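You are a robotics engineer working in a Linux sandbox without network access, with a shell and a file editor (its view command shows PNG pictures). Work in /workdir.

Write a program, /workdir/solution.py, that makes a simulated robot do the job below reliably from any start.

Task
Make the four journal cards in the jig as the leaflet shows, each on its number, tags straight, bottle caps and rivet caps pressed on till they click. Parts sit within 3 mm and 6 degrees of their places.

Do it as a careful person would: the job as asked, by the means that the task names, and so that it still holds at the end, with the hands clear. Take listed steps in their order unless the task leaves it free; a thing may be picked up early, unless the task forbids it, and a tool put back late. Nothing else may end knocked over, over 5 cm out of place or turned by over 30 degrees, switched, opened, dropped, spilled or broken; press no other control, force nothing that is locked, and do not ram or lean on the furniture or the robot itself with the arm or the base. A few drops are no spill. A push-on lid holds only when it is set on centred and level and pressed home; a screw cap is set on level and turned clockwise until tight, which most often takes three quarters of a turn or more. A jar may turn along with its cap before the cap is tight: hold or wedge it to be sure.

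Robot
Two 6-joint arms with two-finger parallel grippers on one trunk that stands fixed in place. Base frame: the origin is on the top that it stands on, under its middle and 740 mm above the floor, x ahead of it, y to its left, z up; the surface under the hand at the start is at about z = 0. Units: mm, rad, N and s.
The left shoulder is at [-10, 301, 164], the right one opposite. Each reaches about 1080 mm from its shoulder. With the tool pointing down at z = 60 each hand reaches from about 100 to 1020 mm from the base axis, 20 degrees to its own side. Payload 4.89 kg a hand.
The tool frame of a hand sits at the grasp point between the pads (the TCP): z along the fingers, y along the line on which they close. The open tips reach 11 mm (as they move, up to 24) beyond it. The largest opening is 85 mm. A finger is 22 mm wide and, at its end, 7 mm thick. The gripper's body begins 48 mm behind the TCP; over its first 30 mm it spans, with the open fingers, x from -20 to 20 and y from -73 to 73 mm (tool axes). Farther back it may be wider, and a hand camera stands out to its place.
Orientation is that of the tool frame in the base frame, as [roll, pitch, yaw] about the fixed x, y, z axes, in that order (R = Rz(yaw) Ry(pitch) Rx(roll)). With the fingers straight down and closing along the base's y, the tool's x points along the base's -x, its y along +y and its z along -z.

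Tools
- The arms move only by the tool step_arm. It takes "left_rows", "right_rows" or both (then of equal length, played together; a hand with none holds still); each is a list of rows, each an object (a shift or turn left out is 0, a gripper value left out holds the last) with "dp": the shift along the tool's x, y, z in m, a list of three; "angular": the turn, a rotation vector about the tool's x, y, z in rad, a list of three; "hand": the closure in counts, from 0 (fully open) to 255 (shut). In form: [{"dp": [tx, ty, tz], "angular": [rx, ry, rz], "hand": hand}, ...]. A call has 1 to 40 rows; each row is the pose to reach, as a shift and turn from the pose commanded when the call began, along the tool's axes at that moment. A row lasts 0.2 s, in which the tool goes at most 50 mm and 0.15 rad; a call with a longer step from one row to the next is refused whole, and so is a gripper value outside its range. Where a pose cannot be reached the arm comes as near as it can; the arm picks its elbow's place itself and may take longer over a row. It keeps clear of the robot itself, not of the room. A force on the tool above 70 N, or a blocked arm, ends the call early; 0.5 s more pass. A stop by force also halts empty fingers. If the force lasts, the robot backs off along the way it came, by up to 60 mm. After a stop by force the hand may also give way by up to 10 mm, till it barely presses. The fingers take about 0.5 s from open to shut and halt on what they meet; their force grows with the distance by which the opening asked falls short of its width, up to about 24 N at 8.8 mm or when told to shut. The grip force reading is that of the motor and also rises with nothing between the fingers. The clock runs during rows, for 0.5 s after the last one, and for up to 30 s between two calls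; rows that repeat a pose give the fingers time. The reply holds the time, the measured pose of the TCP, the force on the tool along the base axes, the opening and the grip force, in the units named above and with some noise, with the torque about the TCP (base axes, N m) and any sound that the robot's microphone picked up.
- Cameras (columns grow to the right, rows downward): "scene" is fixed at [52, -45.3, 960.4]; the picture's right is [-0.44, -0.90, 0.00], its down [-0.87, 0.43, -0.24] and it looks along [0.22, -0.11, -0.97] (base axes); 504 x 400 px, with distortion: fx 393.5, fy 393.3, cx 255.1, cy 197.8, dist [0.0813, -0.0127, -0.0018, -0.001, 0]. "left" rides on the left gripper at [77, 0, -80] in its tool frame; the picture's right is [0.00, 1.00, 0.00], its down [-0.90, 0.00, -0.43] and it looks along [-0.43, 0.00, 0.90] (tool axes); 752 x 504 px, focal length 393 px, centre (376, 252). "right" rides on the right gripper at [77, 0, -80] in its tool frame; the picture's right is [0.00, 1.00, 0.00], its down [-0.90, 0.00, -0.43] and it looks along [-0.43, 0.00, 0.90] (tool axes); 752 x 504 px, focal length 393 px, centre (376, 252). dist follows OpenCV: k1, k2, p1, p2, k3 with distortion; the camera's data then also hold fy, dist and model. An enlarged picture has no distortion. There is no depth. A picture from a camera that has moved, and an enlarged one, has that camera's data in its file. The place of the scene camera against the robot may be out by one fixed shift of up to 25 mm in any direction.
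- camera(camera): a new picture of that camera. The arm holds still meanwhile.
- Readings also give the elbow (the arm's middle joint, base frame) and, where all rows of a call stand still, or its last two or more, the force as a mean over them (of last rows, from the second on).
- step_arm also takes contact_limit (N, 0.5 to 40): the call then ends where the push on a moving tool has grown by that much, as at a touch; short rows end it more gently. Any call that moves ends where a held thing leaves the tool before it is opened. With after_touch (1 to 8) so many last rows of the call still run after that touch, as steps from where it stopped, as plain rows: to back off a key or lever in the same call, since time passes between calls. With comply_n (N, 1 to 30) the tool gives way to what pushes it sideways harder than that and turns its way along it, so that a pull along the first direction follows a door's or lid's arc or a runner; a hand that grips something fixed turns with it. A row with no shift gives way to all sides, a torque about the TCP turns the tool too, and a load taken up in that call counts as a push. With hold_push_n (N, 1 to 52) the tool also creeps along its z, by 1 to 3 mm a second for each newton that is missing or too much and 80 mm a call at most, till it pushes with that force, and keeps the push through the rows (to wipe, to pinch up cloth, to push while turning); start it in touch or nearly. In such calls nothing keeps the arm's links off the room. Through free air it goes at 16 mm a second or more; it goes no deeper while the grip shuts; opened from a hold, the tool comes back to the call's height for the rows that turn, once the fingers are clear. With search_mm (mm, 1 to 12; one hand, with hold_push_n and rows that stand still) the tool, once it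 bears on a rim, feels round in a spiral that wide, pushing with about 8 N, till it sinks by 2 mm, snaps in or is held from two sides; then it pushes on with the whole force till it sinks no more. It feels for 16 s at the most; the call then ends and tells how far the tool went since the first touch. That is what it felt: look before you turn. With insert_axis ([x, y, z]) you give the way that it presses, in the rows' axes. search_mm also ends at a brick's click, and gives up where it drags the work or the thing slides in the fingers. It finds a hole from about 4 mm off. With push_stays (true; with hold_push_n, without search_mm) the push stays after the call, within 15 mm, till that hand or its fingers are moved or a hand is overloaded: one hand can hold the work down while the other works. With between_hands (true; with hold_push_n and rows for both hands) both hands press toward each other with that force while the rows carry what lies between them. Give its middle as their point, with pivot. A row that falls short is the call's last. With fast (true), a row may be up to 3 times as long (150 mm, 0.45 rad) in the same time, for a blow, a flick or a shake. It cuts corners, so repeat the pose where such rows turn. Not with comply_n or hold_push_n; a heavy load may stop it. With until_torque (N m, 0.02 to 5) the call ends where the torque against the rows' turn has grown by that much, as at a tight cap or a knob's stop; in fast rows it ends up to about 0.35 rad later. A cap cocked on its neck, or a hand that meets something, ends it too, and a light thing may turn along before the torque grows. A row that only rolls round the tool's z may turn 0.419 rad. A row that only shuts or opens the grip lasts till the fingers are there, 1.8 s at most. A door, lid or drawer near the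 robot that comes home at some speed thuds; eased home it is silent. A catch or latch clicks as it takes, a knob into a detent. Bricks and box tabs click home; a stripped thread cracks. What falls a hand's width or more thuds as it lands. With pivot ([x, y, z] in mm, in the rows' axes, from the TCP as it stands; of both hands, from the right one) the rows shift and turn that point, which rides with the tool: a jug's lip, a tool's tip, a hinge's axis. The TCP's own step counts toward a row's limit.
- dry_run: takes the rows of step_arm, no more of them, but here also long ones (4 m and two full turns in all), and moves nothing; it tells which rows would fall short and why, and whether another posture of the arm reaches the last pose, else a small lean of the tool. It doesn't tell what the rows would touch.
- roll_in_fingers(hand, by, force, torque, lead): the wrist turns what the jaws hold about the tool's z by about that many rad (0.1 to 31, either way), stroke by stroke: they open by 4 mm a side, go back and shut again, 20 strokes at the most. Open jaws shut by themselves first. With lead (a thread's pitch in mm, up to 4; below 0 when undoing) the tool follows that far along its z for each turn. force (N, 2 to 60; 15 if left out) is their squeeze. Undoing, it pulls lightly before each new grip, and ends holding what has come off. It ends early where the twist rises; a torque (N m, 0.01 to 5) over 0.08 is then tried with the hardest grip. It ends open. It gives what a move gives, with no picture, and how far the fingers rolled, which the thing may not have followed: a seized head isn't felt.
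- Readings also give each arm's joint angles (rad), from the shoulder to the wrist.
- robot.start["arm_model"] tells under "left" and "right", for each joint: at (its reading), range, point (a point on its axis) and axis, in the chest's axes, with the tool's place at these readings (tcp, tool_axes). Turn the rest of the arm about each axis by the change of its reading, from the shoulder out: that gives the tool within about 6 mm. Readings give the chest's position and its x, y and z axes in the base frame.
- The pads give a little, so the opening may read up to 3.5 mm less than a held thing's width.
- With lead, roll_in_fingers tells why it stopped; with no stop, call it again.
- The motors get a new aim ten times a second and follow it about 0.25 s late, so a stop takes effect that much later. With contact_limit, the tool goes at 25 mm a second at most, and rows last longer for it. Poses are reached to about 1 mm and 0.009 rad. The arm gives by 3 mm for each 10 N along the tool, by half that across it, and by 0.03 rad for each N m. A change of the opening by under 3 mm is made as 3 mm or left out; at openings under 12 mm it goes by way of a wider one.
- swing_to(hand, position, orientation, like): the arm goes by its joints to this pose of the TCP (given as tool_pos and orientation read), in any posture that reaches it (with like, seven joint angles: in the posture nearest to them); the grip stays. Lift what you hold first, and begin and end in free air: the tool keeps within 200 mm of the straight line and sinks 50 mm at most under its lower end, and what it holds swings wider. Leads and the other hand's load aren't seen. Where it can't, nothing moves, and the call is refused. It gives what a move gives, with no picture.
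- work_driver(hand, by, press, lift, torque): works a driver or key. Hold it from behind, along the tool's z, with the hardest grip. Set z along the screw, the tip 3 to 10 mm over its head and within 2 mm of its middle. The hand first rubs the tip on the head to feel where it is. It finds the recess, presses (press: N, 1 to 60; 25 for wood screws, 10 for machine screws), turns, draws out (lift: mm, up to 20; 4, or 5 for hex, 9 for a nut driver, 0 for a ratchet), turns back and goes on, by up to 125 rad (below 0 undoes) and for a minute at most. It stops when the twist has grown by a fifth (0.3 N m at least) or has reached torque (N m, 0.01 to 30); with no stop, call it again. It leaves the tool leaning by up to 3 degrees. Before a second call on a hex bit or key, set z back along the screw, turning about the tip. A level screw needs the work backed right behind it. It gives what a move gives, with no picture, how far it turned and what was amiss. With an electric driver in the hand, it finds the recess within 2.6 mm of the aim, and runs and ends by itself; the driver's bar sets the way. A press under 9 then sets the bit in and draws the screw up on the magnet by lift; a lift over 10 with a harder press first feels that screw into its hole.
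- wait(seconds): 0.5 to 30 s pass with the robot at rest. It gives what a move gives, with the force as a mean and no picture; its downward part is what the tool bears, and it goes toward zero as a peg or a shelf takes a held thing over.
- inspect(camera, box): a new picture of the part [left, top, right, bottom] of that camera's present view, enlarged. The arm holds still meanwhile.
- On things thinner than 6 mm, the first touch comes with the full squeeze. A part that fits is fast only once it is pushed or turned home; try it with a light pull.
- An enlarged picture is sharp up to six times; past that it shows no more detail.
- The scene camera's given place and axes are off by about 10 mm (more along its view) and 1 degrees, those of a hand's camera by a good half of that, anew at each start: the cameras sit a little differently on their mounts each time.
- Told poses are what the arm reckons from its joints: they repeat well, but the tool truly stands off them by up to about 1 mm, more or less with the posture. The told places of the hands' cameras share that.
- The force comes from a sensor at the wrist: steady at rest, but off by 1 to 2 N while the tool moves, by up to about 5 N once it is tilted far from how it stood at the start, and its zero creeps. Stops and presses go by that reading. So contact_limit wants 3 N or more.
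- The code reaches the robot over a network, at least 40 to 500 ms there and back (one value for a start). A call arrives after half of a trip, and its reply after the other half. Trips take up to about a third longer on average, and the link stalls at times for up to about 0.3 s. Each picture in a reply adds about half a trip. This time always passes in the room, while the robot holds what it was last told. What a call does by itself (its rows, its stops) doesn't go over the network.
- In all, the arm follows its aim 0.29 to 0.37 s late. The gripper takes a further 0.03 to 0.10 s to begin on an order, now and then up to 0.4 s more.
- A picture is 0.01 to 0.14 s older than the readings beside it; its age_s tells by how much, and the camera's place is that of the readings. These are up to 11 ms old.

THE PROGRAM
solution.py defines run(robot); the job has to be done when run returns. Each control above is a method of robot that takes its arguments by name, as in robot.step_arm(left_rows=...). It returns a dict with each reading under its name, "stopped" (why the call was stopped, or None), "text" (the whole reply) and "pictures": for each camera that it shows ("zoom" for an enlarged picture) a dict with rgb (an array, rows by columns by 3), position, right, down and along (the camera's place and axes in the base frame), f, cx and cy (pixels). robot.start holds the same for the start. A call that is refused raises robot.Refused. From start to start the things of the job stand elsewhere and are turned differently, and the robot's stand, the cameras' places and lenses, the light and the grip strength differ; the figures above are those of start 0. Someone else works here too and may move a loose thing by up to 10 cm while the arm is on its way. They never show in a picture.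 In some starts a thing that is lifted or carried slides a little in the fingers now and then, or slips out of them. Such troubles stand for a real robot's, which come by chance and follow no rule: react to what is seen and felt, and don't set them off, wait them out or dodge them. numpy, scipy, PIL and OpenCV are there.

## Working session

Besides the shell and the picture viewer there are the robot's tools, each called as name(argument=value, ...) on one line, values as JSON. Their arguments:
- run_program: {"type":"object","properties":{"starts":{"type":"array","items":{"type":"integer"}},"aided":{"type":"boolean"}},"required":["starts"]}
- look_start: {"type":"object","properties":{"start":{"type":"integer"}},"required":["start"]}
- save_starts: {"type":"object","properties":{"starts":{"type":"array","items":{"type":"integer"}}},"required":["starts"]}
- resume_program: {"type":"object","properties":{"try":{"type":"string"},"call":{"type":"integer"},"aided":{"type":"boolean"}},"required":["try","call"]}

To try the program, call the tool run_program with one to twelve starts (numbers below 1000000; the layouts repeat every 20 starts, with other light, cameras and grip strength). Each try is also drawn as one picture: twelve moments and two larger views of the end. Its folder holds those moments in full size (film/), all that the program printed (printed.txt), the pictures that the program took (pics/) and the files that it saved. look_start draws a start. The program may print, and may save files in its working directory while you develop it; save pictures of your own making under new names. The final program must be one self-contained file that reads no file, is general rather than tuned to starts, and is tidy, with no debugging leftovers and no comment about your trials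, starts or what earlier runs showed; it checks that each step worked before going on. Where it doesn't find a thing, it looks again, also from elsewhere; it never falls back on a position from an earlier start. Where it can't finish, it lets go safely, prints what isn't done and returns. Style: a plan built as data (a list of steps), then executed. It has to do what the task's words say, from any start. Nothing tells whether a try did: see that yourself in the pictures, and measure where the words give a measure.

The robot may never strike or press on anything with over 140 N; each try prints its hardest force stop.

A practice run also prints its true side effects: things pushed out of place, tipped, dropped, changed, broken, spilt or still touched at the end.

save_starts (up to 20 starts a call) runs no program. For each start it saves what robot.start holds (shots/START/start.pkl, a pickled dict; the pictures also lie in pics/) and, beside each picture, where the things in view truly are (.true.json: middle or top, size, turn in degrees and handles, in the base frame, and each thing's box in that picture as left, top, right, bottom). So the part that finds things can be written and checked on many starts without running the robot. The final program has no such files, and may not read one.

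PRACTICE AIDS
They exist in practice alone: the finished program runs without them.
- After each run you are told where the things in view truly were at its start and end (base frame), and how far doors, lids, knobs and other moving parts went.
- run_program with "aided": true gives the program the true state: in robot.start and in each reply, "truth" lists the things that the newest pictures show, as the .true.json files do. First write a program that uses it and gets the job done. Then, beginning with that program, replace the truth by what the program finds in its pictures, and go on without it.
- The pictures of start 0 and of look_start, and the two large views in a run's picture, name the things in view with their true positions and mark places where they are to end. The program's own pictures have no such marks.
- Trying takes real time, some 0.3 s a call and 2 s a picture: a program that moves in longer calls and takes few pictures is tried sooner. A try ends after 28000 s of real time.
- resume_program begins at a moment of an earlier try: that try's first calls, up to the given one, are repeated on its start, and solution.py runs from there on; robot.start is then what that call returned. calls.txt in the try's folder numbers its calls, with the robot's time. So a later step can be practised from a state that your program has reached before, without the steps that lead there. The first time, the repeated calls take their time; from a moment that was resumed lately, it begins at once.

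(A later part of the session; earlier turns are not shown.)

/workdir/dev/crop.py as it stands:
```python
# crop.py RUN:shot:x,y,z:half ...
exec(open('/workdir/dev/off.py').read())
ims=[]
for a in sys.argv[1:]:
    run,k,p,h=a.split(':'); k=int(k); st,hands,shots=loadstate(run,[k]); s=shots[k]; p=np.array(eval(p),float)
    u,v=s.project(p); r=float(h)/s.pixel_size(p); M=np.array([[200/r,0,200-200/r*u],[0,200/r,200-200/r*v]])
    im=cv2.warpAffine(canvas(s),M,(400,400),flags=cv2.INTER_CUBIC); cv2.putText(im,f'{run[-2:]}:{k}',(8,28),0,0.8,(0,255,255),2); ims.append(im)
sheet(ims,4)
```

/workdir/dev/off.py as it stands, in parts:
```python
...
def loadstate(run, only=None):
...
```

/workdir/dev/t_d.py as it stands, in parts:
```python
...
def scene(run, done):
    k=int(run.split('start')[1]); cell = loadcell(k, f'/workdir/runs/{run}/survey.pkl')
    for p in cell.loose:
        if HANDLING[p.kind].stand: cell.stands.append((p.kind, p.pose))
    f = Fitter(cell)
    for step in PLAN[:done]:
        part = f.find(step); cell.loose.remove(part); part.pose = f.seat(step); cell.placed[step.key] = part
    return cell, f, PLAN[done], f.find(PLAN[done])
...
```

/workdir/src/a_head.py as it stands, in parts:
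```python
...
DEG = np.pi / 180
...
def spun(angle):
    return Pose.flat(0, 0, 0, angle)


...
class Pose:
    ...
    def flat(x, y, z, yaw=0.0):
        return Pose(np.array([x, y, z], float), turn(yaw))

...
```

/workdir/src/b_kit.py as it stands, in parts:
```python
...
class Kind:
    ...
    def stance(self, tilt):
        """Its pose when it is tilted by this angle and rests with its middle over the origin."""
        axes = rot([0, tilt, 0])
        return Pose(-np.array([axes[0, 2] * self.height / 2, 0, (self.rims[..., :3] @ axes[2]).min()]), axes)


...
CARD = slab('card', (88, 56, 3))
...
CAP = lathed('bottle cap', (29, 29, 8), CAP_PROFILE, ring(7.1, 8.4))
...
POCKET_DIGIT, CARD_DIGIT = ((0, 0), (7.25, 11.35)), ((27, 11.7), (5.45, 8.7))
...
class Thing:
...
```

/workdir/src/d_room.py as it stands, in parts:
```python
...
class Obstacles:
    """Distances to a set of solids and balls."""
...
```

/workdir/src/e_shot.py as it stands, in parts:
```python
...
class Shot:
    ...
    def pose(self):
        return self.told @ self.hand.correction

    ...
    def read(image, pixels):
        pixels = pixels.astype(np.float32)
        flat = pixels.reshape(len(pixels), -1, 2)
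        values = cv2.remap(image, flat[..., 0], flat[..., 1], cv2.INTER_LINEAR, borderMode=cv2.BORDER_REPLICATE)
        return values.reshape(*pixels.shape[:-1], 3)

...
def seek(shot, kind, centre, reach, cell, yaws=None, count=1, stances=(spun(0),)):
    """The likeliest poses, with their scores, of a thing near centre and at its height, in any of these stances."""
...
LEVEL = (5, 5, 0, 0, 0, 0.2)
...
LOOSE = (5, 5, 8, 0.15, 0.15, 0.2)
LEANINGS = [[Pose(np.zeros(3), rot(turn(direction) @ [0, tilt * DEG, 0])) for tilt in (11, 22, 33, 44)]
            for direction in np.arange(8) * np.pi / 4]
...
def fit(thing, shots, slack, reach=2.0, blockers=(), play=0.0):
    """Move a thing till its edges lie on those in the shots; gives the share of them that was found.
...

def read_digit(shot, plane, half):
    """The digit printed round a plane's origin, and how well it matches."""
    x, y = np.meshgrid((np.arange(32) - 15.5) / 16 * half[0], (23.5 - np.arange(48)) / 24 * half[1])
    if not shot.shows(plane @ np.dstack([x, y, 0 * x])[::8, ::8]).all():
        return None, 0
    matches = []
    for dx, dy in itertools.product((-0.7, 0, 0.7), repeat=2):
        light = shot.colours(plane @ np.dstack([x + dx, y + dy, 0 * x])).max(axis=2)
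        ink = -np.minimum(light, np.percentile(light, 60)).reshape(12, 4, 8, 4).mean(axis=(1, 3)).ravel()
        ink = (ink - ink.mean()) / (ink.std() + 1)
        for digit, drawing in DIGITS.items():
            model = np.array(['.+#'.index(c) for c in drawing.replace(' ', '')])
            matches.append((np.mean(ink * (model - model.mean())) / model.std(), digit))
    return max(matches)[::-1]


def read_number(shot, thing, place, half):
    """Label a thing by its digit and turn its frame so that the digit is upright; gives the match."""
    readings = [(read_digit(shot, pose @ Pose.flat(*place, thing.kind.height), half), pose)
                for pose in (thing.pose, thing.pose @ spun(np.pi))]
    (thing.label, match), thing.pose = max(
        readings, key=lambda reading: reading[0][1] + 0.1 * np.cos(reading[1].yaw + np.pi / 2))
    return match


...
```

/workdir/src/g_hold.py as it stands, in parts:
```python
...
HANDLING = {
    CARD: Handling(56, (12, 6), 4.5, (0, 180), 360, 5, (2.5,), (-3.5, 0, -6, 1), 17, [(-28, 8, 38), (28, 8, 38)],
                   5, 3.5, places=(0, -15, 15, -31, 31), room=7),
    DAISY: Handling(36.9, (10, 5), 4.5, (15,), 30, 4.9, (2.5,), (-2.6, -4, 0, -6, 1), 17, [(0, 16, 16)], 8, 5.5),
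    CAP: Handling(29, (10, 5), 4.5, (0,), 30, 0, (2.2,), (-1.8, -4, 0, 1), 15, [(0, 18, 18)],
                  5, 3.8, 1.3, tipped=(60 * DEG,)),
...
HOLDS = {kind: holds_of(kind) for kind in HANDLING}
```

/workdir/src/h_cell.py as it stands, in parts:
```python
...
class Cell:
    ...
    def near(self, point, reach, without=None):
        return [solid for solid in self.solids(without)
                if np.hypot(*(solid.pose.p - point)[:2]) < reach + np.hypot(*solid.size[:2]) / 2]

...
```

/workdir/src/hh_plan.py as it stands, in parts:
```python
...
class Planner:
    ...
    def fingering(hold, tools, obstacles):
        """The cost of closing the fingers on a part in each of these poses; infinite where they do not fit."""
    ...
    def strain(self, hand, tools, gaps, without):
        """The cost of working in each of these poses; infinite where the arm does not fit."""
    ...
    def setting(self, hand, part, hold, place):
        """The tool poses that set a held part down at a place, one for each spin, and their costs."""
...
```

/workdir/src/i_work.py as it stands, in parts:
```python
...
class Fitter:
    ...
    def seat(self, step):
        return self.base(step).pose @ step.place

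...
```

```bash
cd /workdir && cat dev/f.sh; . dev/f.sh; f 035_start5 326 480 210
```

```text
f () 
{ 
    grep -v "pinched" runs/$1/log.txt | sed 's/  */ /g; s/TRUE [a-z ]*/T/; s/rivet cap/rivet/; s/shares/sh/' | awk -v a=$2 -v b=$3 '{n=substr($1,2)+0} n>=a && n<=b' | cut -c1-${4:-175}
}
[326 609s] == bottle cap on card 3 
[326 609s] choose right cost 1.1 lean 0 cam down yaw 35 depth -1.8 at 0 open 39 direct [ 330.27 -628.76 15. ] cpu 0.1
[330 614s] locate True bottle cap [ 330.72 -628.56 15. ] yaw -85.0 tilt 0.0 was [ 330.27 -628.76 15. ] sh [0.72, 0.71, 0.71] 13 shots [90, 91] T[330.0, -629.0, 19.0] yaw -85.0 tilt 0
[337 627s] feel 4 False settled [ 0.68 -0.04 -0.29] 6 end [0.48 0.06 0.11] z 36.9 F [0.1 0.3 0.5]
[341 631s] INJECTED drop of bottle cap at [344.2, -479.7, 91.2] 
[341 631s] !! TROUBLE Dropped the bottle cap is not in the fingers | gap 24.4 at [ 344.2 -479.7 91.2]
[341 631s] !! TROUBLE Dropped the bottle cap is not in the fingers | gap 24.4 at [ 344.2 -479.7 91.2]
[341 631s] !! TROUBLE Dropped the bottle cap is not in the fingers | gap 24.4 at [ 344.2 -479.7 91.2]
[341 631s] !! TROUBLE Dropped the bottle cap is not in the fingers | gap 24.4 at [ 344.2 -479.7 91.2]
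[344 639s] LANDED navy bottle cap [335.0, -508.0, 4.0] yaw 63.0 tilt 180 [0.0, 8.0]
[348 648s] locate True bottle cap [ 334.87 -508.18 8. ] yaw -179.7 tilt 180.0 was [ 334.58 -508.14 0. ] sh [0.64, 0.63, 0.62] 254 shots [93, 94] T[335.0, -508.0, 4.0] yaw 63.0 tilt 180
[348 648s] search found bottle cap [ 334.87 -508.18 8. ] yaw -179.7 tilt 180.0 T[335.0, -508.0, 4.0] yaw 63.0 tilt 180 shot 94
[348 648s] choose right cost 69.7 lean 6 cam up yaw 120 depth -7.9 at -1 open 39 grounded RELAY 180>180 [ 334.87 -508.18 8. ] cpu 3.4
[352 664s] locate True bottle cap [ 334.88 -508.24 8. ] yaw -179.7 tilt 180.0 was [ 334.87 -508.18 8. ] sh [0.66, 0.65, 0.64] 253 shots [95, 96] T[335.0, -508.0, 4.0] yaw 63.0 tilt 180
[358 680s] feel 4 True settled [-0.8 -0.04 0.05] 5 end [-0.42 0.57 2.99] z 23.7 F [0.3 0.1 1.2]
[361 686s] landing [ 398.04 -622.81 22.9 ] yaw -179.7 tilt 180.0
[368 702s] feel 4.5 True settled [ 0.54 -0.13 -0.2 ] 5 end [ 0.04 -0.33 5.7 ] z 39.4 F [-0.2 -0.1 0.6]
[374 713s] locate True bottle cap [ 398. -622.43 23. ] yaw -179.7 tilt 180.0 was [ 398.1 -623.13 22.6 ] sh [0.6, 0.6, 0.6] 260 shots [97, 98] T[398.0, -623.0, 19.0] yaw 63.0 tilt 180
[374 713s] choose right cost 65.5 lean 0 cam up yaw 0 depth -9.7 at 0 open 39 RELAY 180>180 [ 398. -622.43 23. ] cpu 4.0
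[378 727s] locate True bottle cap [ 398.12 -622.59 23. ] yaw -179.7 tilt 180.0 was [ 398. -622.43 23. ] sh [0.67, 0.67, 0.65] 260 shots [99, 100] T[398.0, -623.0, 19.0] yaw 63.0 tilt 180
[380 739s] feel 4 False settled [ 0.28 -0.31 0.41] 1 end [ 0.28 -0.31 -0.49] z 36.4 F [-0.2 0.1 0.2]
[382 743s] landing [ 398.04 -622.81 22.9 ] yaw -179.7 tilt 180.0
[389 758s] feel 4.5 True settled [ 0.17 -0.59 -0.2 ] 5 end [-0.33 -0.39 6. ] z 36.3 F [ 0.1 -0.1 1. ]
[395 768s] locate True bottle cap [ 397.84 -623.39 23. ] yaw -179.7 tilt 180.0 was [ 397.72 -623.19 22.9 ] sh [0.67, 0.66, 0.65] 257 shots [101, 102] T[398.0, -624.0, 19.0] yaw 63.0 tilt 180
[395 768s] choose right cost 65.7 lean 0 cam up yaw -30 depth -9.7 at 0 open 39 RELAY 180>180 [ 397.84 -623.39 23. ] cpu 4.1
[399 784s] locate True bottle cap [ 398.07 -623.27 23. ] yaw -179.7 tilt 180.0 was [ 397.84 -623.39 23. ] sh [0.72, 0.72, 0.71] 262 shots [103, 104] T[398.0, -624.0, 19.0] yaw 63.0 tilt 180
[402 796s] feel 4 False settled [ 0.13 -0.23 0.31] 2 end [-0.07 -0.03 0.31] z 37.2 F [-0.1 0.1 0.1]
[404 800s] landing [ 398.04 -622.81 22.9 ] yaw -179.7 tilt 180.0
[411 816s] feel 4.5 True settled [-0.87 -0.07 0.2 ] 5 end [-0.27 -0.07 6. ] z 36.9 F [-0.1 0.3 0.3]
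[417 825s] locate True bottle cap [ 397.1 -622.91 23. ] yaw -179.7 tilt 180.0 was [ 397.77 -622.87 22.9 ] sh [0.67, 0.66, 0.65] 259 shots [105, 106] T[397.0, -623.0, 19.0] yaw 63.0 tilt 180
[417 825s] choose right cost 65.8 lean 0 cam down yaw -180 depth -9.7 at -0 open 39 RELAY 180>180 [ 397.1 -622.91 23. ] cpu 4.4
[421 844s] locate True bottle cap [ 397.2 -622.67 23. ] yaw -179.7 tilt 180.0 was [ 397.1 -622.91 23. ] sh [0.7, 0.67, 0.65] 260 shots [107, 108] T[397.0, -623.0, 19.0] yaw 63.0 tilt 180
[427 861s] feel 4 False settled [ 0.2 -0.83 -0.39] 5 end [-0.2 -0.63 -0.19] z 36.7 F [-0.3 0.1 0.2]
[429 865s] landing [ 398.04 -622.81 22.9 ] yaw -179.7 tilt 180.0
[435 880s] feel 4.5 True settled [ 0.06 -0.36 0.3 ] 4 end [-0.04 -0.16 6.1 ] z 36.8 F [-0.1 0.4 0.3]
[441 891s] locate True bottle cap [ 398.08 -623.56 23. ] yaw -179.7 tilt 180.0 was [ 398. -622.97 23. ] sh [0.62, 0.62, 0.62] 253 shots [109, 110] T[398.0, -624.0, 19.0] yaw 63.0 tilt 180
[441 891s] choose right cost 65.6 lean 0 cam down yaw -150 depth -9.7 at -0 open 39 RELAY 180>180 [ 398.08 -623.56 23. ] cpu 4.7
[445 907s] locate True bottle cap [ 398.11 -623.64 23. ] yaw -179.7 tilt 180.0 was [ 398.08 -623.56 23. ] sh [0.68, 0.68, 0.68] 259 shots [111, 112] T[398.0, -624.0, 19.0] yaw 63.0 tilt 180
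[447 920s] feel 4 False settled [0.09 0.14 0.31] 1 end [-0.01 0.04 0.41] z 37.3 F [ 0. -0.2 -0.3]
[449 923s] landing [ 465.82 -616.89 22.9 ] yaw 179.9 tilt 180.0
[454 937s] feel 4.5 True settled [-0.41 -0.15 -0.8 ] 3 end [-0.51 0.25 6. ] z 36.2 F [ 0.5 -0.1 0.4]
[460 947s] locate True bottle cap [ 465.01 -616.91 23. ] yaw 179.7 tilt 180.0 was [ 465.3 -616.65 22.9 ] sh [0.69, 0.68, 0.67] 255 shots [113, 114] T[465.0, -617.0, 19.0] yaw 62.0 tilt 180
[460 947s] choose right cost 65.5 lean 0 cam down yaw 180 depth -9.7 at -0 open 39 RELAY 180>180 [ 465.01 -616.91 23. ] cpu 4.6
[464 962s] locate True bottle cap [ 465.06 -616.56 23. ] yaw 179.7 tilt 180.0 was [ 465.01 -616.91 23. ] sh [0.71, 0.7, 0.69] 260 shots [115, 116] T[465.0, -617.0, 19.0] yaw 62.0 tilt 180
[466 974s] feel 4 False settled [ 0.24 0.06 -0.09] 1 end [ 0.24 0.26 -0.39] z 36.5 F [ 0.3 -0.4 0. ]
[468 978s] landing [ 465.82 -616.89 22.9 ] yaw 179.9 tilt 180.0
[473 991s] feel 4.5 True settled [-0.15 0.23 0.9 ] 3 end [-0.35 0.53 5.7 ] z 36.1 F [ 0. -0.4 0.1]
[479 1002s] locate True bottle cap [ 465.63 -616.49 23. ] yaw 179.7 tilt 180.0 was [ 465.46 -616.36 22.6 ] sh [0.7, 0.68, 0.68] 258 shots [117, 118] T[466.0, -617.0, 19.0] yaw 63.0 tilt 180
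[479 1002s] choose right cost 65.5 lean 0 cam down yaw -150 depth -9.7 at -0 open 39 RELAY 180>180 [ 465.63 -616.49 23. ] cpu 4.8
```

```bash
cd /workdir && cat > tmp/q.py <<'EOF'
exec(open('/workdir/dev/t_d.py').read().split("if __name__")[0])
cell, f, step, part = scene('035_start5', 10)
part.pose = Pose.flat(398,-622.8,15) @ CAP.stance(np.pi)
spots=f.planner.spots(part, f.seat(step)); print([(s.pose.p.round().tolist(), round(s.cost,1), s.room) for s in spots])
pl=f.planner
ob=Obstacles(cell.near(part.pose.p, 110, part))
for h in HOLDS[CAP]:
    if h.after!=h.before and h.opening>38 and h.cost<36:
        t=CAP.stance(h.before)@h.tool; u=CAP.stance(h.after)@h.tool
        picks=[part.pose@s@h.tool for s in HANDLING[CAP].spins]
        print(round(h.cost,1), round(180-t.tilt/DEG), 'up' if t.R[2,0]>0 else 'down', round(180-u.tilt/DEG), 'fing', pl.fingering(h,picks,ob).min().round(1),
              'pick', [pl.strain(hd,picks,(h.opening,h.width),part).min().round(1) for hd in cell.hands], 'put', [min(pl.setting(hd,part,h,s)[1].min() for s in spots).round(1) for hd in cell.hands])
EOF
python tmp/q.py | sed 's/np.float64//g' | cut -c1-600
```

```text
[([466.0, -617.0, 15.0], (1.1), 7), ([330.0, -629.0, 15.0], (1.1), 7), ([470.0, -284.0, 0.0], (10.2), 0.0), ([470.0, -404.0, 0.0], (11.3), 0.0), ([190.0, -284.0, 0.0], (23.5), 0.0), ([210.0, -494.0, 0.0], (29.6), 0.0), ([398.0, -623.0, 15.0], 30, 7), ([190.0, -404.0, 0.0], 30, 0.0)]
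31.3 60 up 60 fing 0.0 pick [(2.1), (inf)] put [(inf), (inf)]
31.3 60 down 60 fing 0.0 pick [(inf), (inf)] put [(13.1), (inf)]
32.0 60 up 60 fing 0.0 pick [(2.1), (inf)] put [(inf), (inf)]
32.0 60 down 60 fing 0.0 pick [(inf), (inf)] put [(13.1), (inf)]
32.7 53 up 67 fing 0.0 pick [(1.0), (inf)] put [(inf), (inf)]
32.7 53 down 67 fing 0.0 pick [(2.8), (inf)] put [(inf), (inf)]
33.2 53 up 67 fing 0.0 pick [(1.2), (inf)] put [(inf), (inf)]
33.2 53 down 67 fing 0.0 pick [(3.0), (inf)] put [(inf), (inf)]
34.0 45 up 75 fing 0.0 pick [(0.4), (inf)] put [(inf), (inf)]
34.0 45 down 75 fing 0.0 pick [(0.7), (inf)] put [(inf), (inf)]
34.5 45 up 75 fing 0.0 pick [(0.7), (inf)] put [(inf), (inf)]
34.5 45 down 75 fing 0.0 pick [(1.0), (inf)] put [(inf), (inf)]
```

```bash
cd /workdir && . dev/f.sh; f 035_start1 59 208 200 | grep -v "feel 4" | head -70
```

```text
[59 122s] survey [4, 4, 4, 4, 4] [[528.0, -420.0], [459.0, -127.0], [121.0, -161.0], [224.0, -234.0]]
[59 122s] == card 8 
[59 122s] choose right cost -0.7 lean 0 cam down yaw -85 depth -3.5 at 0 open 68 direct [339.51 144.08 17. ] cpu 0.0
[63 140s] locate True card 8 [340.01 144.4 17. ] yaw -84.8 tilt 0.0 was [339.51 144.08 17. ] sh [0.94, 0.93, 0.93] 3 shots [26, 27] T[340.0, 145.0, 23.0] yaw -85.0 tilt 0
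[74 154s] INJECTED drop of card 8 at [380.6, -104.4, 81.8] 
[74 154s] !! TROUBLE Dropped the card 8 is not in the fingers | gap 51.8 at [ 380.6 -104.4 81.8]
[74 154s] !! TROUBLE Dropped the card 8 is not in the fingers | gap 51.8 at [ 380.6 -104.4 81.8]
[74 154s] !! TROUBLE Dropped the card 8 is not in the fingers | gap 51.8 at [ 380.6 -104.4 81.8]
[74 154s] !! TROUBLE Dropped the card 8 is not in the fingers | gap 51.8 at [ 380.6 -104.4 81.8]
[77 163s] LANDED number eight card [382.0, -54.0, 30.0] yaw -90.0 tilt 21 [8.0, 51.0]
[130 309s] search failed
[130 309s] !! TROUBLE Missing the card cannot be found | gap 85.3 at [ 570.6 -313.7 307.8]
[130 309s] == FAILED card 8 the card cannot be found
[130 309s] == card 5 
[130 309s] choose right cost -0.5 lean 0 cam down yaw -85 depth -3.5 at 0 open 68 direct [254.16 136.28 17. ] cpu 0.0
[134 319s] locate True card 5 [254.21 136.24 17. ] yaw -84.8 tilt 0.0 was [254.16 136.28 17. ] sh [0.85, 0.84, 0.84] 7 shots [55, 56] T[254.0, 137.0, 23.0] yaw -85.0 tilt 0
[142 332s] base pocket 5 [ 381.07 -214.92 12. ] yaw -90.1 tilt 0.0 moved [-0.09 -0.26 -0. ] share 0.66 shots [57, 58]
[142 332s] gauge d_tool [-0.27 0.63 -1.33] rot [-2.39 -0.12 -0.03] sh [0.67, 0.79, 0.89] shot 58 carried [ 380.24 -214.09 66.63] yaw -89.9 tilt 2.6 T[380.0, -213.0, 72.0] yaw -90.0 tilt 2
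[147 341s] seated True [-0.23 -0.29 -0. ] yaw 0.0 tilt 0.0 share 0.88 shot 59 T[381.0, -214.0, 26.0] yaw -90.0 tilt 0
[147 341s] == card 3 
[147 341s] choose right cost -0.5 lean 0 cam down yaw 95 depth -3.5 at 0 open 68 direct [349.61 32.6 17. ] cpu 0.0
[151 350s] locate True card 3 [350.08 33.28 17. ] yaw -84.8 tilt 0.0 was [349.61 32.6 17. ] sh [0.88, 0.88, 0.88] 3 shots [60, 61] T[350.0, 33.0, 23.0] yaw -85.0 tilt 0
[157 358s] INJECTED drop of card 3 at [309.5, -119.0, 100.5] 
[157 358s] !! TROUBLE Dropped the card 3 is not in the fingers | gap 51.8 at [ 309.5 -119. 100.5]
[157 358s] !! TROUBLE Dropped the card 3 is not in the fingers | gap 51.8 at [ 309.5 -119. 100.5]
[157 358s] !! TROUBLE Dropped the card 3 is not in the fingers | gap 51.8 at [ 309.5 -119. 100.5]
[157 358s] !! TROUBLE Dropped the card 3 is not in the fingers | gap 51.8 at [ 309.5 -119. 100.5]
[160 367s] LANDED number eight card [382.0, -56.0, 30.0] yaw -89.0 tilt 4 [22.0, 38.0]
[160 367s] LANDED number three card [328.0, -68.0, 31.0] yaw -88.0 tilt 5 [21.0, 41.0]
[164 376s] locate True card 3 [328.71 -67.88 25.58] yaw -88.4 tilt 5.0 was [329.38 -65.78 12. ] sh [0.95, 0.95, 0.95] 113 shots [63, 64] T[328.0, -68.0, 31.0] yaw -88.0 tilt 5
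[164 376s] search found card 3 [328.71 -67.88 25.58] yaw -88.4 tilt 5.0 T[328.0, -68.0, 31.0] yaw -88.0 tilt 5 shot 64
[164 376s] choose right cost 10.5 lean 4 cam up yaw -89 depth -1.9 at -17 open 68 direct [328.71 -67.88 25.58] cpu 0.1
[168 393s] locate True card 3 [328.41 -67.94 24.93] yaw -88.4 tilt 5.3 was [328.71 -67.88 25.58] sh [0.98, 0.95, 0.94] 43 shots [65, 66] T[328.0, -68.0, 31.0] yaw -88.0 tilt 5
[177 409s] base pocket 3 [ 289.07 -104.61 12. ] yaw -90.0 tilt 0.0 moved [-0.15 -0. -0. ] share 0.0 shots [67, 68]
[177 409s] !! TROUBLE Trouble the pocket 3 cannot be made out | gap 56.5 at [290.2 -82.5 82. ]
[177 409s] landing [349.61 32.6 17. ] yaw -84.8 tilt 0.0
[190 432s] locate True card 3 [350.59 32.7 17. ] yaw -85.9 tilt 0.0 was [349.93 32.83 18.08] sh [0.98, 0.97, 0.97] 3 shots [69, 70] T[350.0, 33.0, 23.0] yaw -86.0 tilt 0
[190 432s] choose right cost -0.7 lean 0 cam up yaw -86 depth -3.5 at 0 open 68 direct [350.59 32.7 17. ] cpu 0.0
[194 438s] locate True card 3 [350.59 32.44 17. ] yaw -85.8 tilt 0.0 was [350.59 32.7 17. ] sh [0.85, 0.85, 0.85] 3 shots [71, 72] T[350.0, 33.0, 23.0] yaw -86.0 tilt 0
[202 450s] base pocket 3 [ 289.22 -104.94 12. ] yaw -90.1 tilt 0.0 moved [ 0.16 -0.33 -0. ] share 0.99 shots [73, 74]
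[202 450s] gauge d_tool [-0.05 -0.29 -0. ] rot [ 0.41 -0.54 -0.12] sh [0.68, 0.87, 0.84] shot 74 carried [ 289.47 -104.31 66.3 ] yaw -90.0 tilt 0.6 T[289.0, -104.0, 72.0] yaw -90.0 tilt 1
[208 460s] seated True [-0.24 0.08 0. ] yaw -0.1 tilt 0.0 share 0.91 shot 75 T[289.0, -104.0, 26.0] yaw -90.0 tilt 0
[208 460s] == card 9 
[208 460s] choose right cost -0.4 lean 0 cam down yaw 95 depth -3.5 at 0 open 68 direct [264.18 24.67 17. ] cpu 0.0
```

```bash
cd /workdir && sed -n 268,349p src/e_shot.py; python dev/crop.py 035_start1:28:382,-54,25:90 035_start1:29:382,-54,25:90 035_start1:30:382,-54,25:90 035_start1:31:382,-54,25:90
```

```text
        return np.inf

    def unpack(x):
        return nudge(x[:6]), jig.pose @ Pose.flat(x[6], x[7], 0, x[8])

    def misses(x):
        correction, pose = unpack(x)
        result = [0.2 * x[:6] / [10, 10, 10, 0.01, 0.01, 0.01]]
        for told, points, local in sightings:
            model = (told @ correction).inverse() @ (pose @ points)
            result.append((model[:, :2] * local[:, 2:] / model[:, 2:] - local[:, :2]).ravel())
        return np.concatenate(result)

    solution = optimize.least_squares(misses, np.zeros(9), x_scale='jac', loss='soft_l1', f_scale=0.3)
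    hand.correction, jig.pose = unpack(solution.x)
    return np.sqrt(np.mean(solution.fun ** 2))


def tint(shot, thing, radius, x=0.0):
    """The colours, white balanced, on what shows of a circle on top of a thing."""
    points = thing.pose @ ring(radius, thing.kind.height, x, 24)[:, :3]
    shown = shot.shows(points)
    return shot.colours(points[shown] if shown.any() else points) / shot.hand.white + 0.01


def sheen(shot, rivet):
    """The colours all over a rivet cap, however it lies."""
    upright = Thing(RIVET, Pose(rivet.middle - 8 * UP))
    return np.vstack([tint(shot, upright, radius) for radius in (0.8, 2, 3.2, 4.4)])


def mirrored(shot, tag):
    """Whether the word on a tag shows mirrored: its small letters then fill the upper strip, not the lower one."""
    upper, lower = (shot.colours(tag.pose @ [(x, side * y, TAG.height) for x in np.arange(-4, 11, 0.25)
                                             for y in (2, 2.5, 3)])[:, 1].mean() for side in (1, -1))
    return upper < 0.92 * lower


def recognise(shot, thing):
    """Whether a thing has the looks of its kind; cards and daisies get their label."""
    if thing.kind is CARD:
        return read_number(shot, thing, *CARD_DIGIT) > 0.6
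    if thing.kind is DAISY:
        colour = np.median(tint(shot, thing, 9), axis=0)
        thing.label = min(DAISY_COLOURS, key=lambda name: np.linalg.norm(colour / colour[0] - DAISY_COLOURS[name]))
        thing.pose = thing.pose @ spun(wrap(thing.pose.yaw, DAISY.period) - thing.pose.yaw - np.pi / 2)
        return True
    if thing.kind is CAP:
        disc, skirt = (np.median(tint(shot, thing, radius), axis=0) for radius in (4, 9.5))
        return disc[2] < 0.5 * disc[0] and skirt[2] > 1.2 * skirt[0]
    if thing.kind is CAP.back:
        red, green, blue = np.vstack([tint(shot, thing, radius) for radius in (5.5, 8, 11)]).T
        return np.mean((blue > 1.3 * green) & (green < 1.6 * red)) > 0.7
    if thing.kind in TAG.faces:
        eyelet, body = (np.median(tint(shot, thing, radius, TAG_HOLE), axis=0) for radius in (4, 6.2))
        return (eyelet[1] < 0.66 * eyelet[0] and 0.7 < body[1] / body[0] < 1.05
                and mirrored(shot, thing) == (thing.kind is TAG.back))
    red, green, blue = sheen(shot, thing).T
    return np.mean(green - blue > 0.37 * red) > (0.5 if thing.rough else 0.75)


def identify(trial, part, shots):
    """Whether a fitted shape is a part's: it lies just as that part did, or else it has the right looks."""
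    if trial.kind is part.kind and part.kind.period and not part.rough:
        trial.pose = trial.pose.spun_toward(part.pose, part.kind.period)
        if np.dot(trial.pose.apart(part.pose), [1, 40]) < 4:
            return True
    return any(recognise(shot, trial) for shot in shots[::-1])


def spot(shot, kind, centre, reach, leaning=False):
    """The parts of a kind that a shot shows near centre and at about its height, the clearest first."""
    found, cell = [], 1.5 if kind is CARD else 1.0
    for pose, score in seek(shot, kind, centre, reach, cell, count=8, stances=sum(LEANINGS, []) if leaning else [spun(0)]):
        if score > 0.28:
            (pose, _), = seek(shot, kind, pose.p, 4, 0.7 * cell, [0], stances=[Pose(np.zeros(3), pose.R)])
            thing = Thing(kind, pose, rough=True)
            share, light = fit(thing, [shot], LOOSE if leaning else LEVEL, 2 + leaning), sheen(shot, thing)[:, 1]
            dull = kind is RIVET and light.max() < 1.45 * np.percentile(light, 15)
            if share > (0.62 if dull or leaning else 0.45) and recognise(shot, thing):
                found.append(thing)
    return found
```

View /workdir/tmp/a.png

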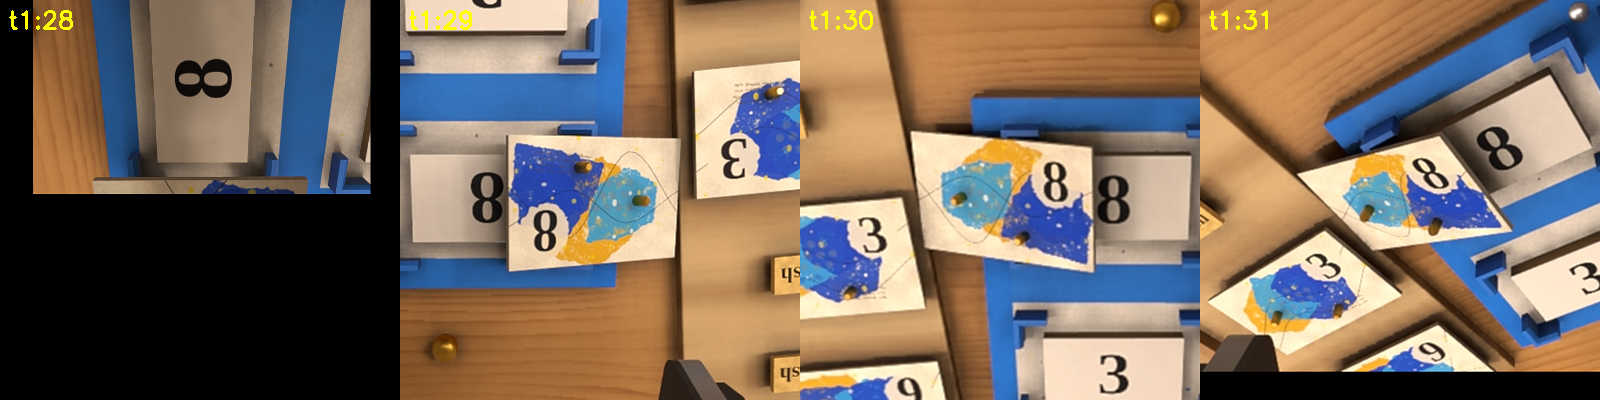

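```bash
cd /workdir && cat > tmp/q.py <<'EOF'
exec(open('/workdir/dev/t_d.py').read().split("if __name__")[0])
run='035_start1'
cell, f, step, part = scene(run, 0); cell.loose.remove(part)
st, hands, shots = loadstate(run, [28,29,30,31,32,33])
for i in (29,30,31,32,33):
    shot=shots[i]; print(i, shot.pose.p)
    for z,leaning in ((22,False),(8,True),(20,True)):
        t0=time.time()
        for pose, score in seek(shot, CARD, np.array([380,-100,z]), 70, 1.5, count=3, stances=sum(LEANINGS, []) if leaning else [spun(0)]):
            (p2, _), = seek(shot, CARD, pose.p, 4, 0.7 * 1.5, [0], stances=[Pose(np.zeros(3), pose.R)])
            th=Thing(CARD,p2,rough=True); sh=fit(th,[shot],LOOSE if leaning else LEVEL, 2+leaning)
            if score>.2: print('  ', z, leaning, pose.p, round(pose.yaw/DEG), round(pose.tilt/DEG), round(float(score),2), '->', th.pose.p, round(th.pose.tilt/DEG), round(sh,2), round(read_number(shot, th, *CARD_DIGIT),2), th.label, round(time.time()-t0,1))
EOF
python tmp/q.py | cut -c1-200
```

```text
29 [ 372.74 -104.41  244.99]
   22 False [383.  -53.5  22. ] 94 0 0.52 -> [382.83 -53.31  22.  ] 0 0.4 0.76 8 0.1
   22 False [ 371. -124.   22.] 0 0 0.41 -> [ 371.57 -123.     22.  ] 0 0.37 0.45 3 0.1
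   22 False [318.5 -89.5  22. ] 90 0 0.29 -> [319.17 -89.42  22.  ] 0 0.52 0.1 5 0.2
   8 True [386.  -53.5   8. ] 90 22 0.62 -> [386.   -55.58   6.63] 22 0.54 0.48 3 2.6
   8 True [ 386. -124.    8.] 0 22 0.54 -> [ 387.37 -122.74    9.28] 23 0.54 0.32 5 2.7
   8 True [326. -88.   8.] 96 44 0.44 -> [331.59 -87.67  12.2 ] 44 0.33 0.13 5 2.7
   20 True [383. -55.  20.] 90 33 0.71 -> [382.36 -49.85  22.63] 31 0.52 0.26 8 2.6
   20 True [ 380.  -122.5   20. ] 0 44 0.59 -> [ 379.75 -123.16   19.65] 44 0.64 0.22 9 2.6
   20 True [327.5 -89.5  20. ] 93 44 0.47 -> [332.67 -89.43  19.63] 44 0.17 0.14 5 2.6
30 [ 493.81 -105.    367.65]
   22 False [381.5 -61.   22. ] 86 0 0.56 -> [380.99 -61.85  22.  ] 0 0.35 0.23 5 0.1
   22 False [ 374. -124.   22.] 0 0 0.43 -> [ 374.95 -123.37   22.  ] 0 0.51 0.5 3 0.1
   22 False [311. -73.  22.] 0 0 0.3 -> [306.85 -71.99  22.  ] 0 0.32 0.13 8 0.1
   8 True [377.  -53.5   8. ] 90 22 0.73 -> [377.67 -53.98  10.62] 23 0.74 0.68 8 2.6
   8 True [ 374. -124.    8.] 0 33 0.52 -> [ 373.32 -123.13   11.07] 35 0.7 0.2 9 2.7
   8 True [329. -85.   8.] 87 33 0.44 -> [330.34 -85.69   7.7 ] 34 0.39 0.14 9 2.7
   20 True [381.5 -53.5  20. ] 95 33 0.72 -> [380.77 -48.45  17.68] 33 0.54 -0.0 8 2.7
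   20 True [ 371. -124.   20.] 0 11 0.53 -> [ 370.34 -123.46   18.54] 8 0.65 0.18 9 2.7
   20 True [333.5 -88.   20. ] 87 33 0.44 -> [332.09 -88.28  21.61] 33 0.49 0.2 3 2.7
31 [ 511.49 -180.81  241.1 ]
   22 False [ 365.  -113.5   22. ] 176 0 0.35 -> [ 364.13 -114.96   22.  ] 0 0.29 0.2 5 0.1
   22 False [378.5 -64.   22. ] 74 0 0.35 -> [378.95 -63.13  22.  ] 0 0.24 0.33 3 0.1
   22 False [309.5 -95.5  22. ] 86 0 0.28 -> [307.77 -93.72  22.  ] 0 0.33 0.02 9 0.2
   8 True [375.5 -46.    8. ] 90 22 0.59 -> [370.97 -48.32   2.48] 24 0.69 0.39 3 2.9
   8 True [ 351.5 -109.     8. ] 0 11 0.52 -> [ 352.63 -109.09    8.65] 12 0.49 0.29 5 3.0
   8 True [408.5 -73.    8. ] 54 44 0.47 -> [407.62 -77.55   9.12] 47 0.28 0.3 5 3.0
   20 True [380.  -53.5  20. ] 90 22 0.63 -> [382.07 -53.98  22.88] 22 0.85 0.08 8 3.0
   20 True [ 359.  -113.5   20. ] 0 11 0.48 -> [ 361.62 -114.05   22.47] 12 0.37 0.31 5 3.0
   20 True [413.  -80.5  20. ] 50 44 0.47 -> [412.02 -86.31  21.15] 46 0.22 0.1 3 3.1
32 [ 580.08 -268.62  368.41]
   22 False [ 360.5 -113.5   22. ] 0 0 0.41 -> [ 361.71 -114.72   22.  ] 0 0.51 0.36 5 0.1
   22 False [378.5 -64.   22. ] 74 0 0.37 -> [378.33 -63.49  22.  ] 0 0.32 0.02 5 0.1
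   22 False [446.  -62.5  22. ] 94 0 0.22 -> [446.38 -63.09  22.  ] 0 0.25 0.18 5 0.2
   8 True [372.5 -46.    8. ] 90 22 0.66 -> [372.01 -44.76   2.92] 21 0.46 0.44 8 2.9
   8 True [ 362.  -107.5    8. ] 176 11 0.55 -> [ 358.16 -105.01    2.07] 11 0.59 0.22 5 2.9
   8 True [318.5 -88.    8. ] 75 44 0.49 -> [318.61 -89.87   7.44] 44 0.63 0.28 3 3.0
   20 True [380.  -53.5  20. ] 90 22 0.74 -> [382.45 -54.63  24.14] 23 0.71 0.02 8 2.9
   20 True [311. -40.  20.] 6 44 0.52 -> [315.42 -40.67  18.8 ] 45 0.31 0.25 3 2.9
   20 True [ 423.5 -167.5   20. ] 96 44 0.44 -> [ 425.3  -169.29   19.38] 45 0.26 0.21 9 2.9
33 [368.58  47.18 368.61]
   22 False [383.  -56.5  22. ] 90 0 0.66 -> [382.61 -55.55  22.  ] 0 0.54 0.35 8 0.1
   22 False [ 383.  -104.5   22. ] 90 0 0.43 -> [ 381.94 -101.89   22.  ] 0 0.37 0.23 5 0.1
   22 False [438.5 -49.   22. ] 94 0 0.35 -> [439.37 -52.07  22.  ] 0 0.55 0.06 8 0.2
   8 True [383. -61.   8.] 90 22 0.68 -> [382.84 -55.42  25.98] 22 0.95 0.82 8 2.8
   8 True [ 384.5 -139.     8. ] 5 33 0.48 -> [ 384.9  -141.96    3.43] 32 0.42 0.27 9 2.8
   8 True [324.5 -97.    8. ] 90 44 0.44 -> [330.13 -98.15   8.53] 41 0.39 0.2 9 2.8
   20 True [383.  -56.5  20. ] 90 33 0.76 -> [382.86 -53.87  25.5 ] 31 0.6 0.04 8 2.7
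   20 True [ 374.  -128.5   20. ] 84 44 0.49 -> [ 374.54 -130.58   18.58] 43 0.52 0.12 5 2.8
   20 True [326.  -92.5  20. ] 90 44 0.42 -> [331.01 -93.86  17.48] 43 0.38 0.19 9 2.8
```

```bash
cd /workdir && cat > tmp/q.py <<'EOF'
exec(open('/workdir/dev/t_d.py').read().split("if __name__")[0].replace("(-0.7, 0, 0.7)", "XX"))
import inspect
src=open('/workdir/src/e_shot.py').read(); i=src.index('def read_digit'); j=src.index('def read_number')
exec(src[i:j].replace("(-0.7, 0, 0.7)", "np.arange(-3,4)*0.7"))
run='035_start1'
cell, f, step, part = scene(run, 0); cell.loose.remove(part)
st, hands, shots = loadstate(run, [28,29,30,31,32,33])
for i in (29,30,31,32,33):
    shot=shots[i]; print(i, shot.pose.p)
    for z,leaning in ((22,False),(8,True),(20,True)):
        t0=time.time()
        for pose, score in seek(shot, CARD, np.array([380,-100,z]), 70, 1.5, count=2, stances=sum(LEANINGS, []) if leaning else [spun(0)]):
            (p2, _), = seek(shot, CARD, pose.p, 4, 0.7 * 1.5, [0], stances=[Pose(np.zeros(3), pose.R)])
            th=Thing(CARD,p2,rough=True); sh=fit(th,[shot],LOOSE if leaning else LEVEL, 2+leaning)
            a=f"{th.pose.p} {th.pose.tilt/DEG:.0f} {sh:.2f} {read_number(shot, th, *CARD_DIGIT):.2f} {th.label}"
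            th=Thing(CARD,p2,rough=True); fit(th,[shot],LOOSE, 8); sh=fit(th,[shot],LOOSE, 5)
            b=f"{th.pose.p} {th.pose.tilt/DEG:.0f} {sh:.2f} {read_number(shot, th, *CARD_DIGIT):.2f} {th.label}"
            print('  ', z, leaning, a, '|', b)
EOF
python tmp/q.py | cut -c1-200
```

```text
29 [ 372.74 -104.41  244.99]
   22 False [382.83 -53.31  22.  ] 0 0.40 0.77 8 | [382.08 -53.43  27.62] 16 0.48 0.84 8
   22 False [ 371.57 -123.     22.  ] 0 0.37 0.47 3 | [ 374.99 -123.97   37.18] 2 0.54 0.32 8
   8 True [386.   -55.58   6.63] 22 0.54 0.67 8 | [382.45 -56.24  25.32] 21 0.90 0.86 8
   8 True [ 387.37 -122.74    9.28] 23 0.54 0.48 3 | [ 387.46 -122.91   13.37] 26 0.54 0.42 3
   20 True [382.36 -49.85  22.63] 31 0.52 0.26 8 | [382.4  -49.96  23.17] 31 0.53 0.26 8
   20 True [ 379.75 -123.16   19.65] 44 0.64 0.41 3 | [ 379.82 -122.96   14.83] 43 0.65 0.40 3
30 [ 493.81 -105.    367.65]
   22 False [380.99 -61.85  22.  ] 0 0.35 0.23 5 | [384.9  -60.01  34.29] 17 0.56 0.32 8
   22 False [ 374.95 -123.37   22.  ] 0 0.51 0.50 3 | [ 370.3  -123.47   18.42] 8 0.65 0.28 9
   8 True [377.67 -53.98  10.62] 23 0.74 0.68 8 | [377.48 -54.06  10.08] 24 0.74 0.69 8
   8 True [ 373.32 -123.13   11.07] 35 0.70 0.25 9 | [ 371.64 -123.07    9.18] 36 0.76 0.17 9
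   20 True [380.77 -48.45  17.68] 33 0.54 0.25 8 | [380.68 -48.37  17.33] 33 0.53 0.25 8
   20 True [ 370.34 -123.46   18.54] 8 0.65 0.28 9 | [ 370.3  -123.46   18.41] 8 0.65 0.28 9
31 [ 511.49 -180.81  241.1 ]
   22 False [ 364.13 -114.96   22.  ] 0 0.29 0.36 5 | [ 361.01 -112.69   21.3 ] 9 0.31 0.34 5
   22 False [378.95 -63.13  22.  ] 0 0.24 0.41 3 | [379.1  -64.39  24.11] 2 0.24 0.44 3
   8 True [370.97 -48.32   2.48] 24 0.69 0.61 3 | [381.94 -53.86  22.65] 22 0.85 0.74 8
   8 True [ 352.63 -109.09    8.65] 12 0.49 0.35 5 | [ 351.   -109.24    9.62] 7 0.47 0.34 5
   20 True [382.07 -53.98  22.88] 22 0.85 0.74 8 | [382.16 -54.06  23.02] 22 0.85 0.74 8
   20 True [ 361.62 -114.05   22.47] 12 0.37 0.33 5 | [ 359.04 -113.23   19.39] 10 0.39 0.34 5
32 [ 580.08 -268.62  368.41]
   22 False [ 361.71 -114.72   22.  ] 0 0.51 0.41 3 | [ 356.29 -111.12   15.04] 1 0.54 0.39 3
   22 False [378.33 -63.49  22.  ] 0 0.32 0.32 3 | [379.68 -65.21  25.52] 3 0.38 0.40 3
   8 True [372.01 -44.76   2.92] 21 0.46 0.64 8 | [376.53 -49.46  15.75] 22 0.72 0.67 8
   8 True [ 358.16 -105.01    2.07] 11 0.59 0.35 5 | [ 354.8  -103.3    -1.44] 12 0.61 0.38 5
   20 True [382.45 -54.63  24.14] 23 0.71 0.65 8 | [382.85 -55.04  24.82] 23 0.71 0.65 8
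   20 True [315.42 -40.67  18.8 ] 45 0.31 0.36 3 | [310.34 -41.5   21.53] 38 0.46 0.19 8
33 [368.58  47.18 368.61]
   22 False [382.61 -55.55  22.  ] 0 0.54 0.71 8 | [382.83 -55.37  26.12] 22 0.95 0.82 8
   22 False [ 381.94 -101.89   22.  ] 0 0.37 0.28 5 | [ 382.07 -105.87   15.87] 10 0.45 0.28 5
   8 True [382.84 -55.42  25.98] 22 0.95 0.82 8 | [382.83 -55.36  26.14] 22 0.95 0.82 8
   8 True [ 384.9  -141.96    3.43] 32 0.42 0.27 9 | [ 384.99 -142.28    2.84] 32 0.42 0.27 9
   20 True [382.86 -53.87  25.5 ] 31 0.60 0.77 8 | [382.83 -55.36  26.15] 22 0.95 0.82 8
   20 True [ 374.54 -130.58   18.58] 43 0.52 0.23 5 | [ 374.75 -126.63   21.77] 40 0.59 0.22 5
```

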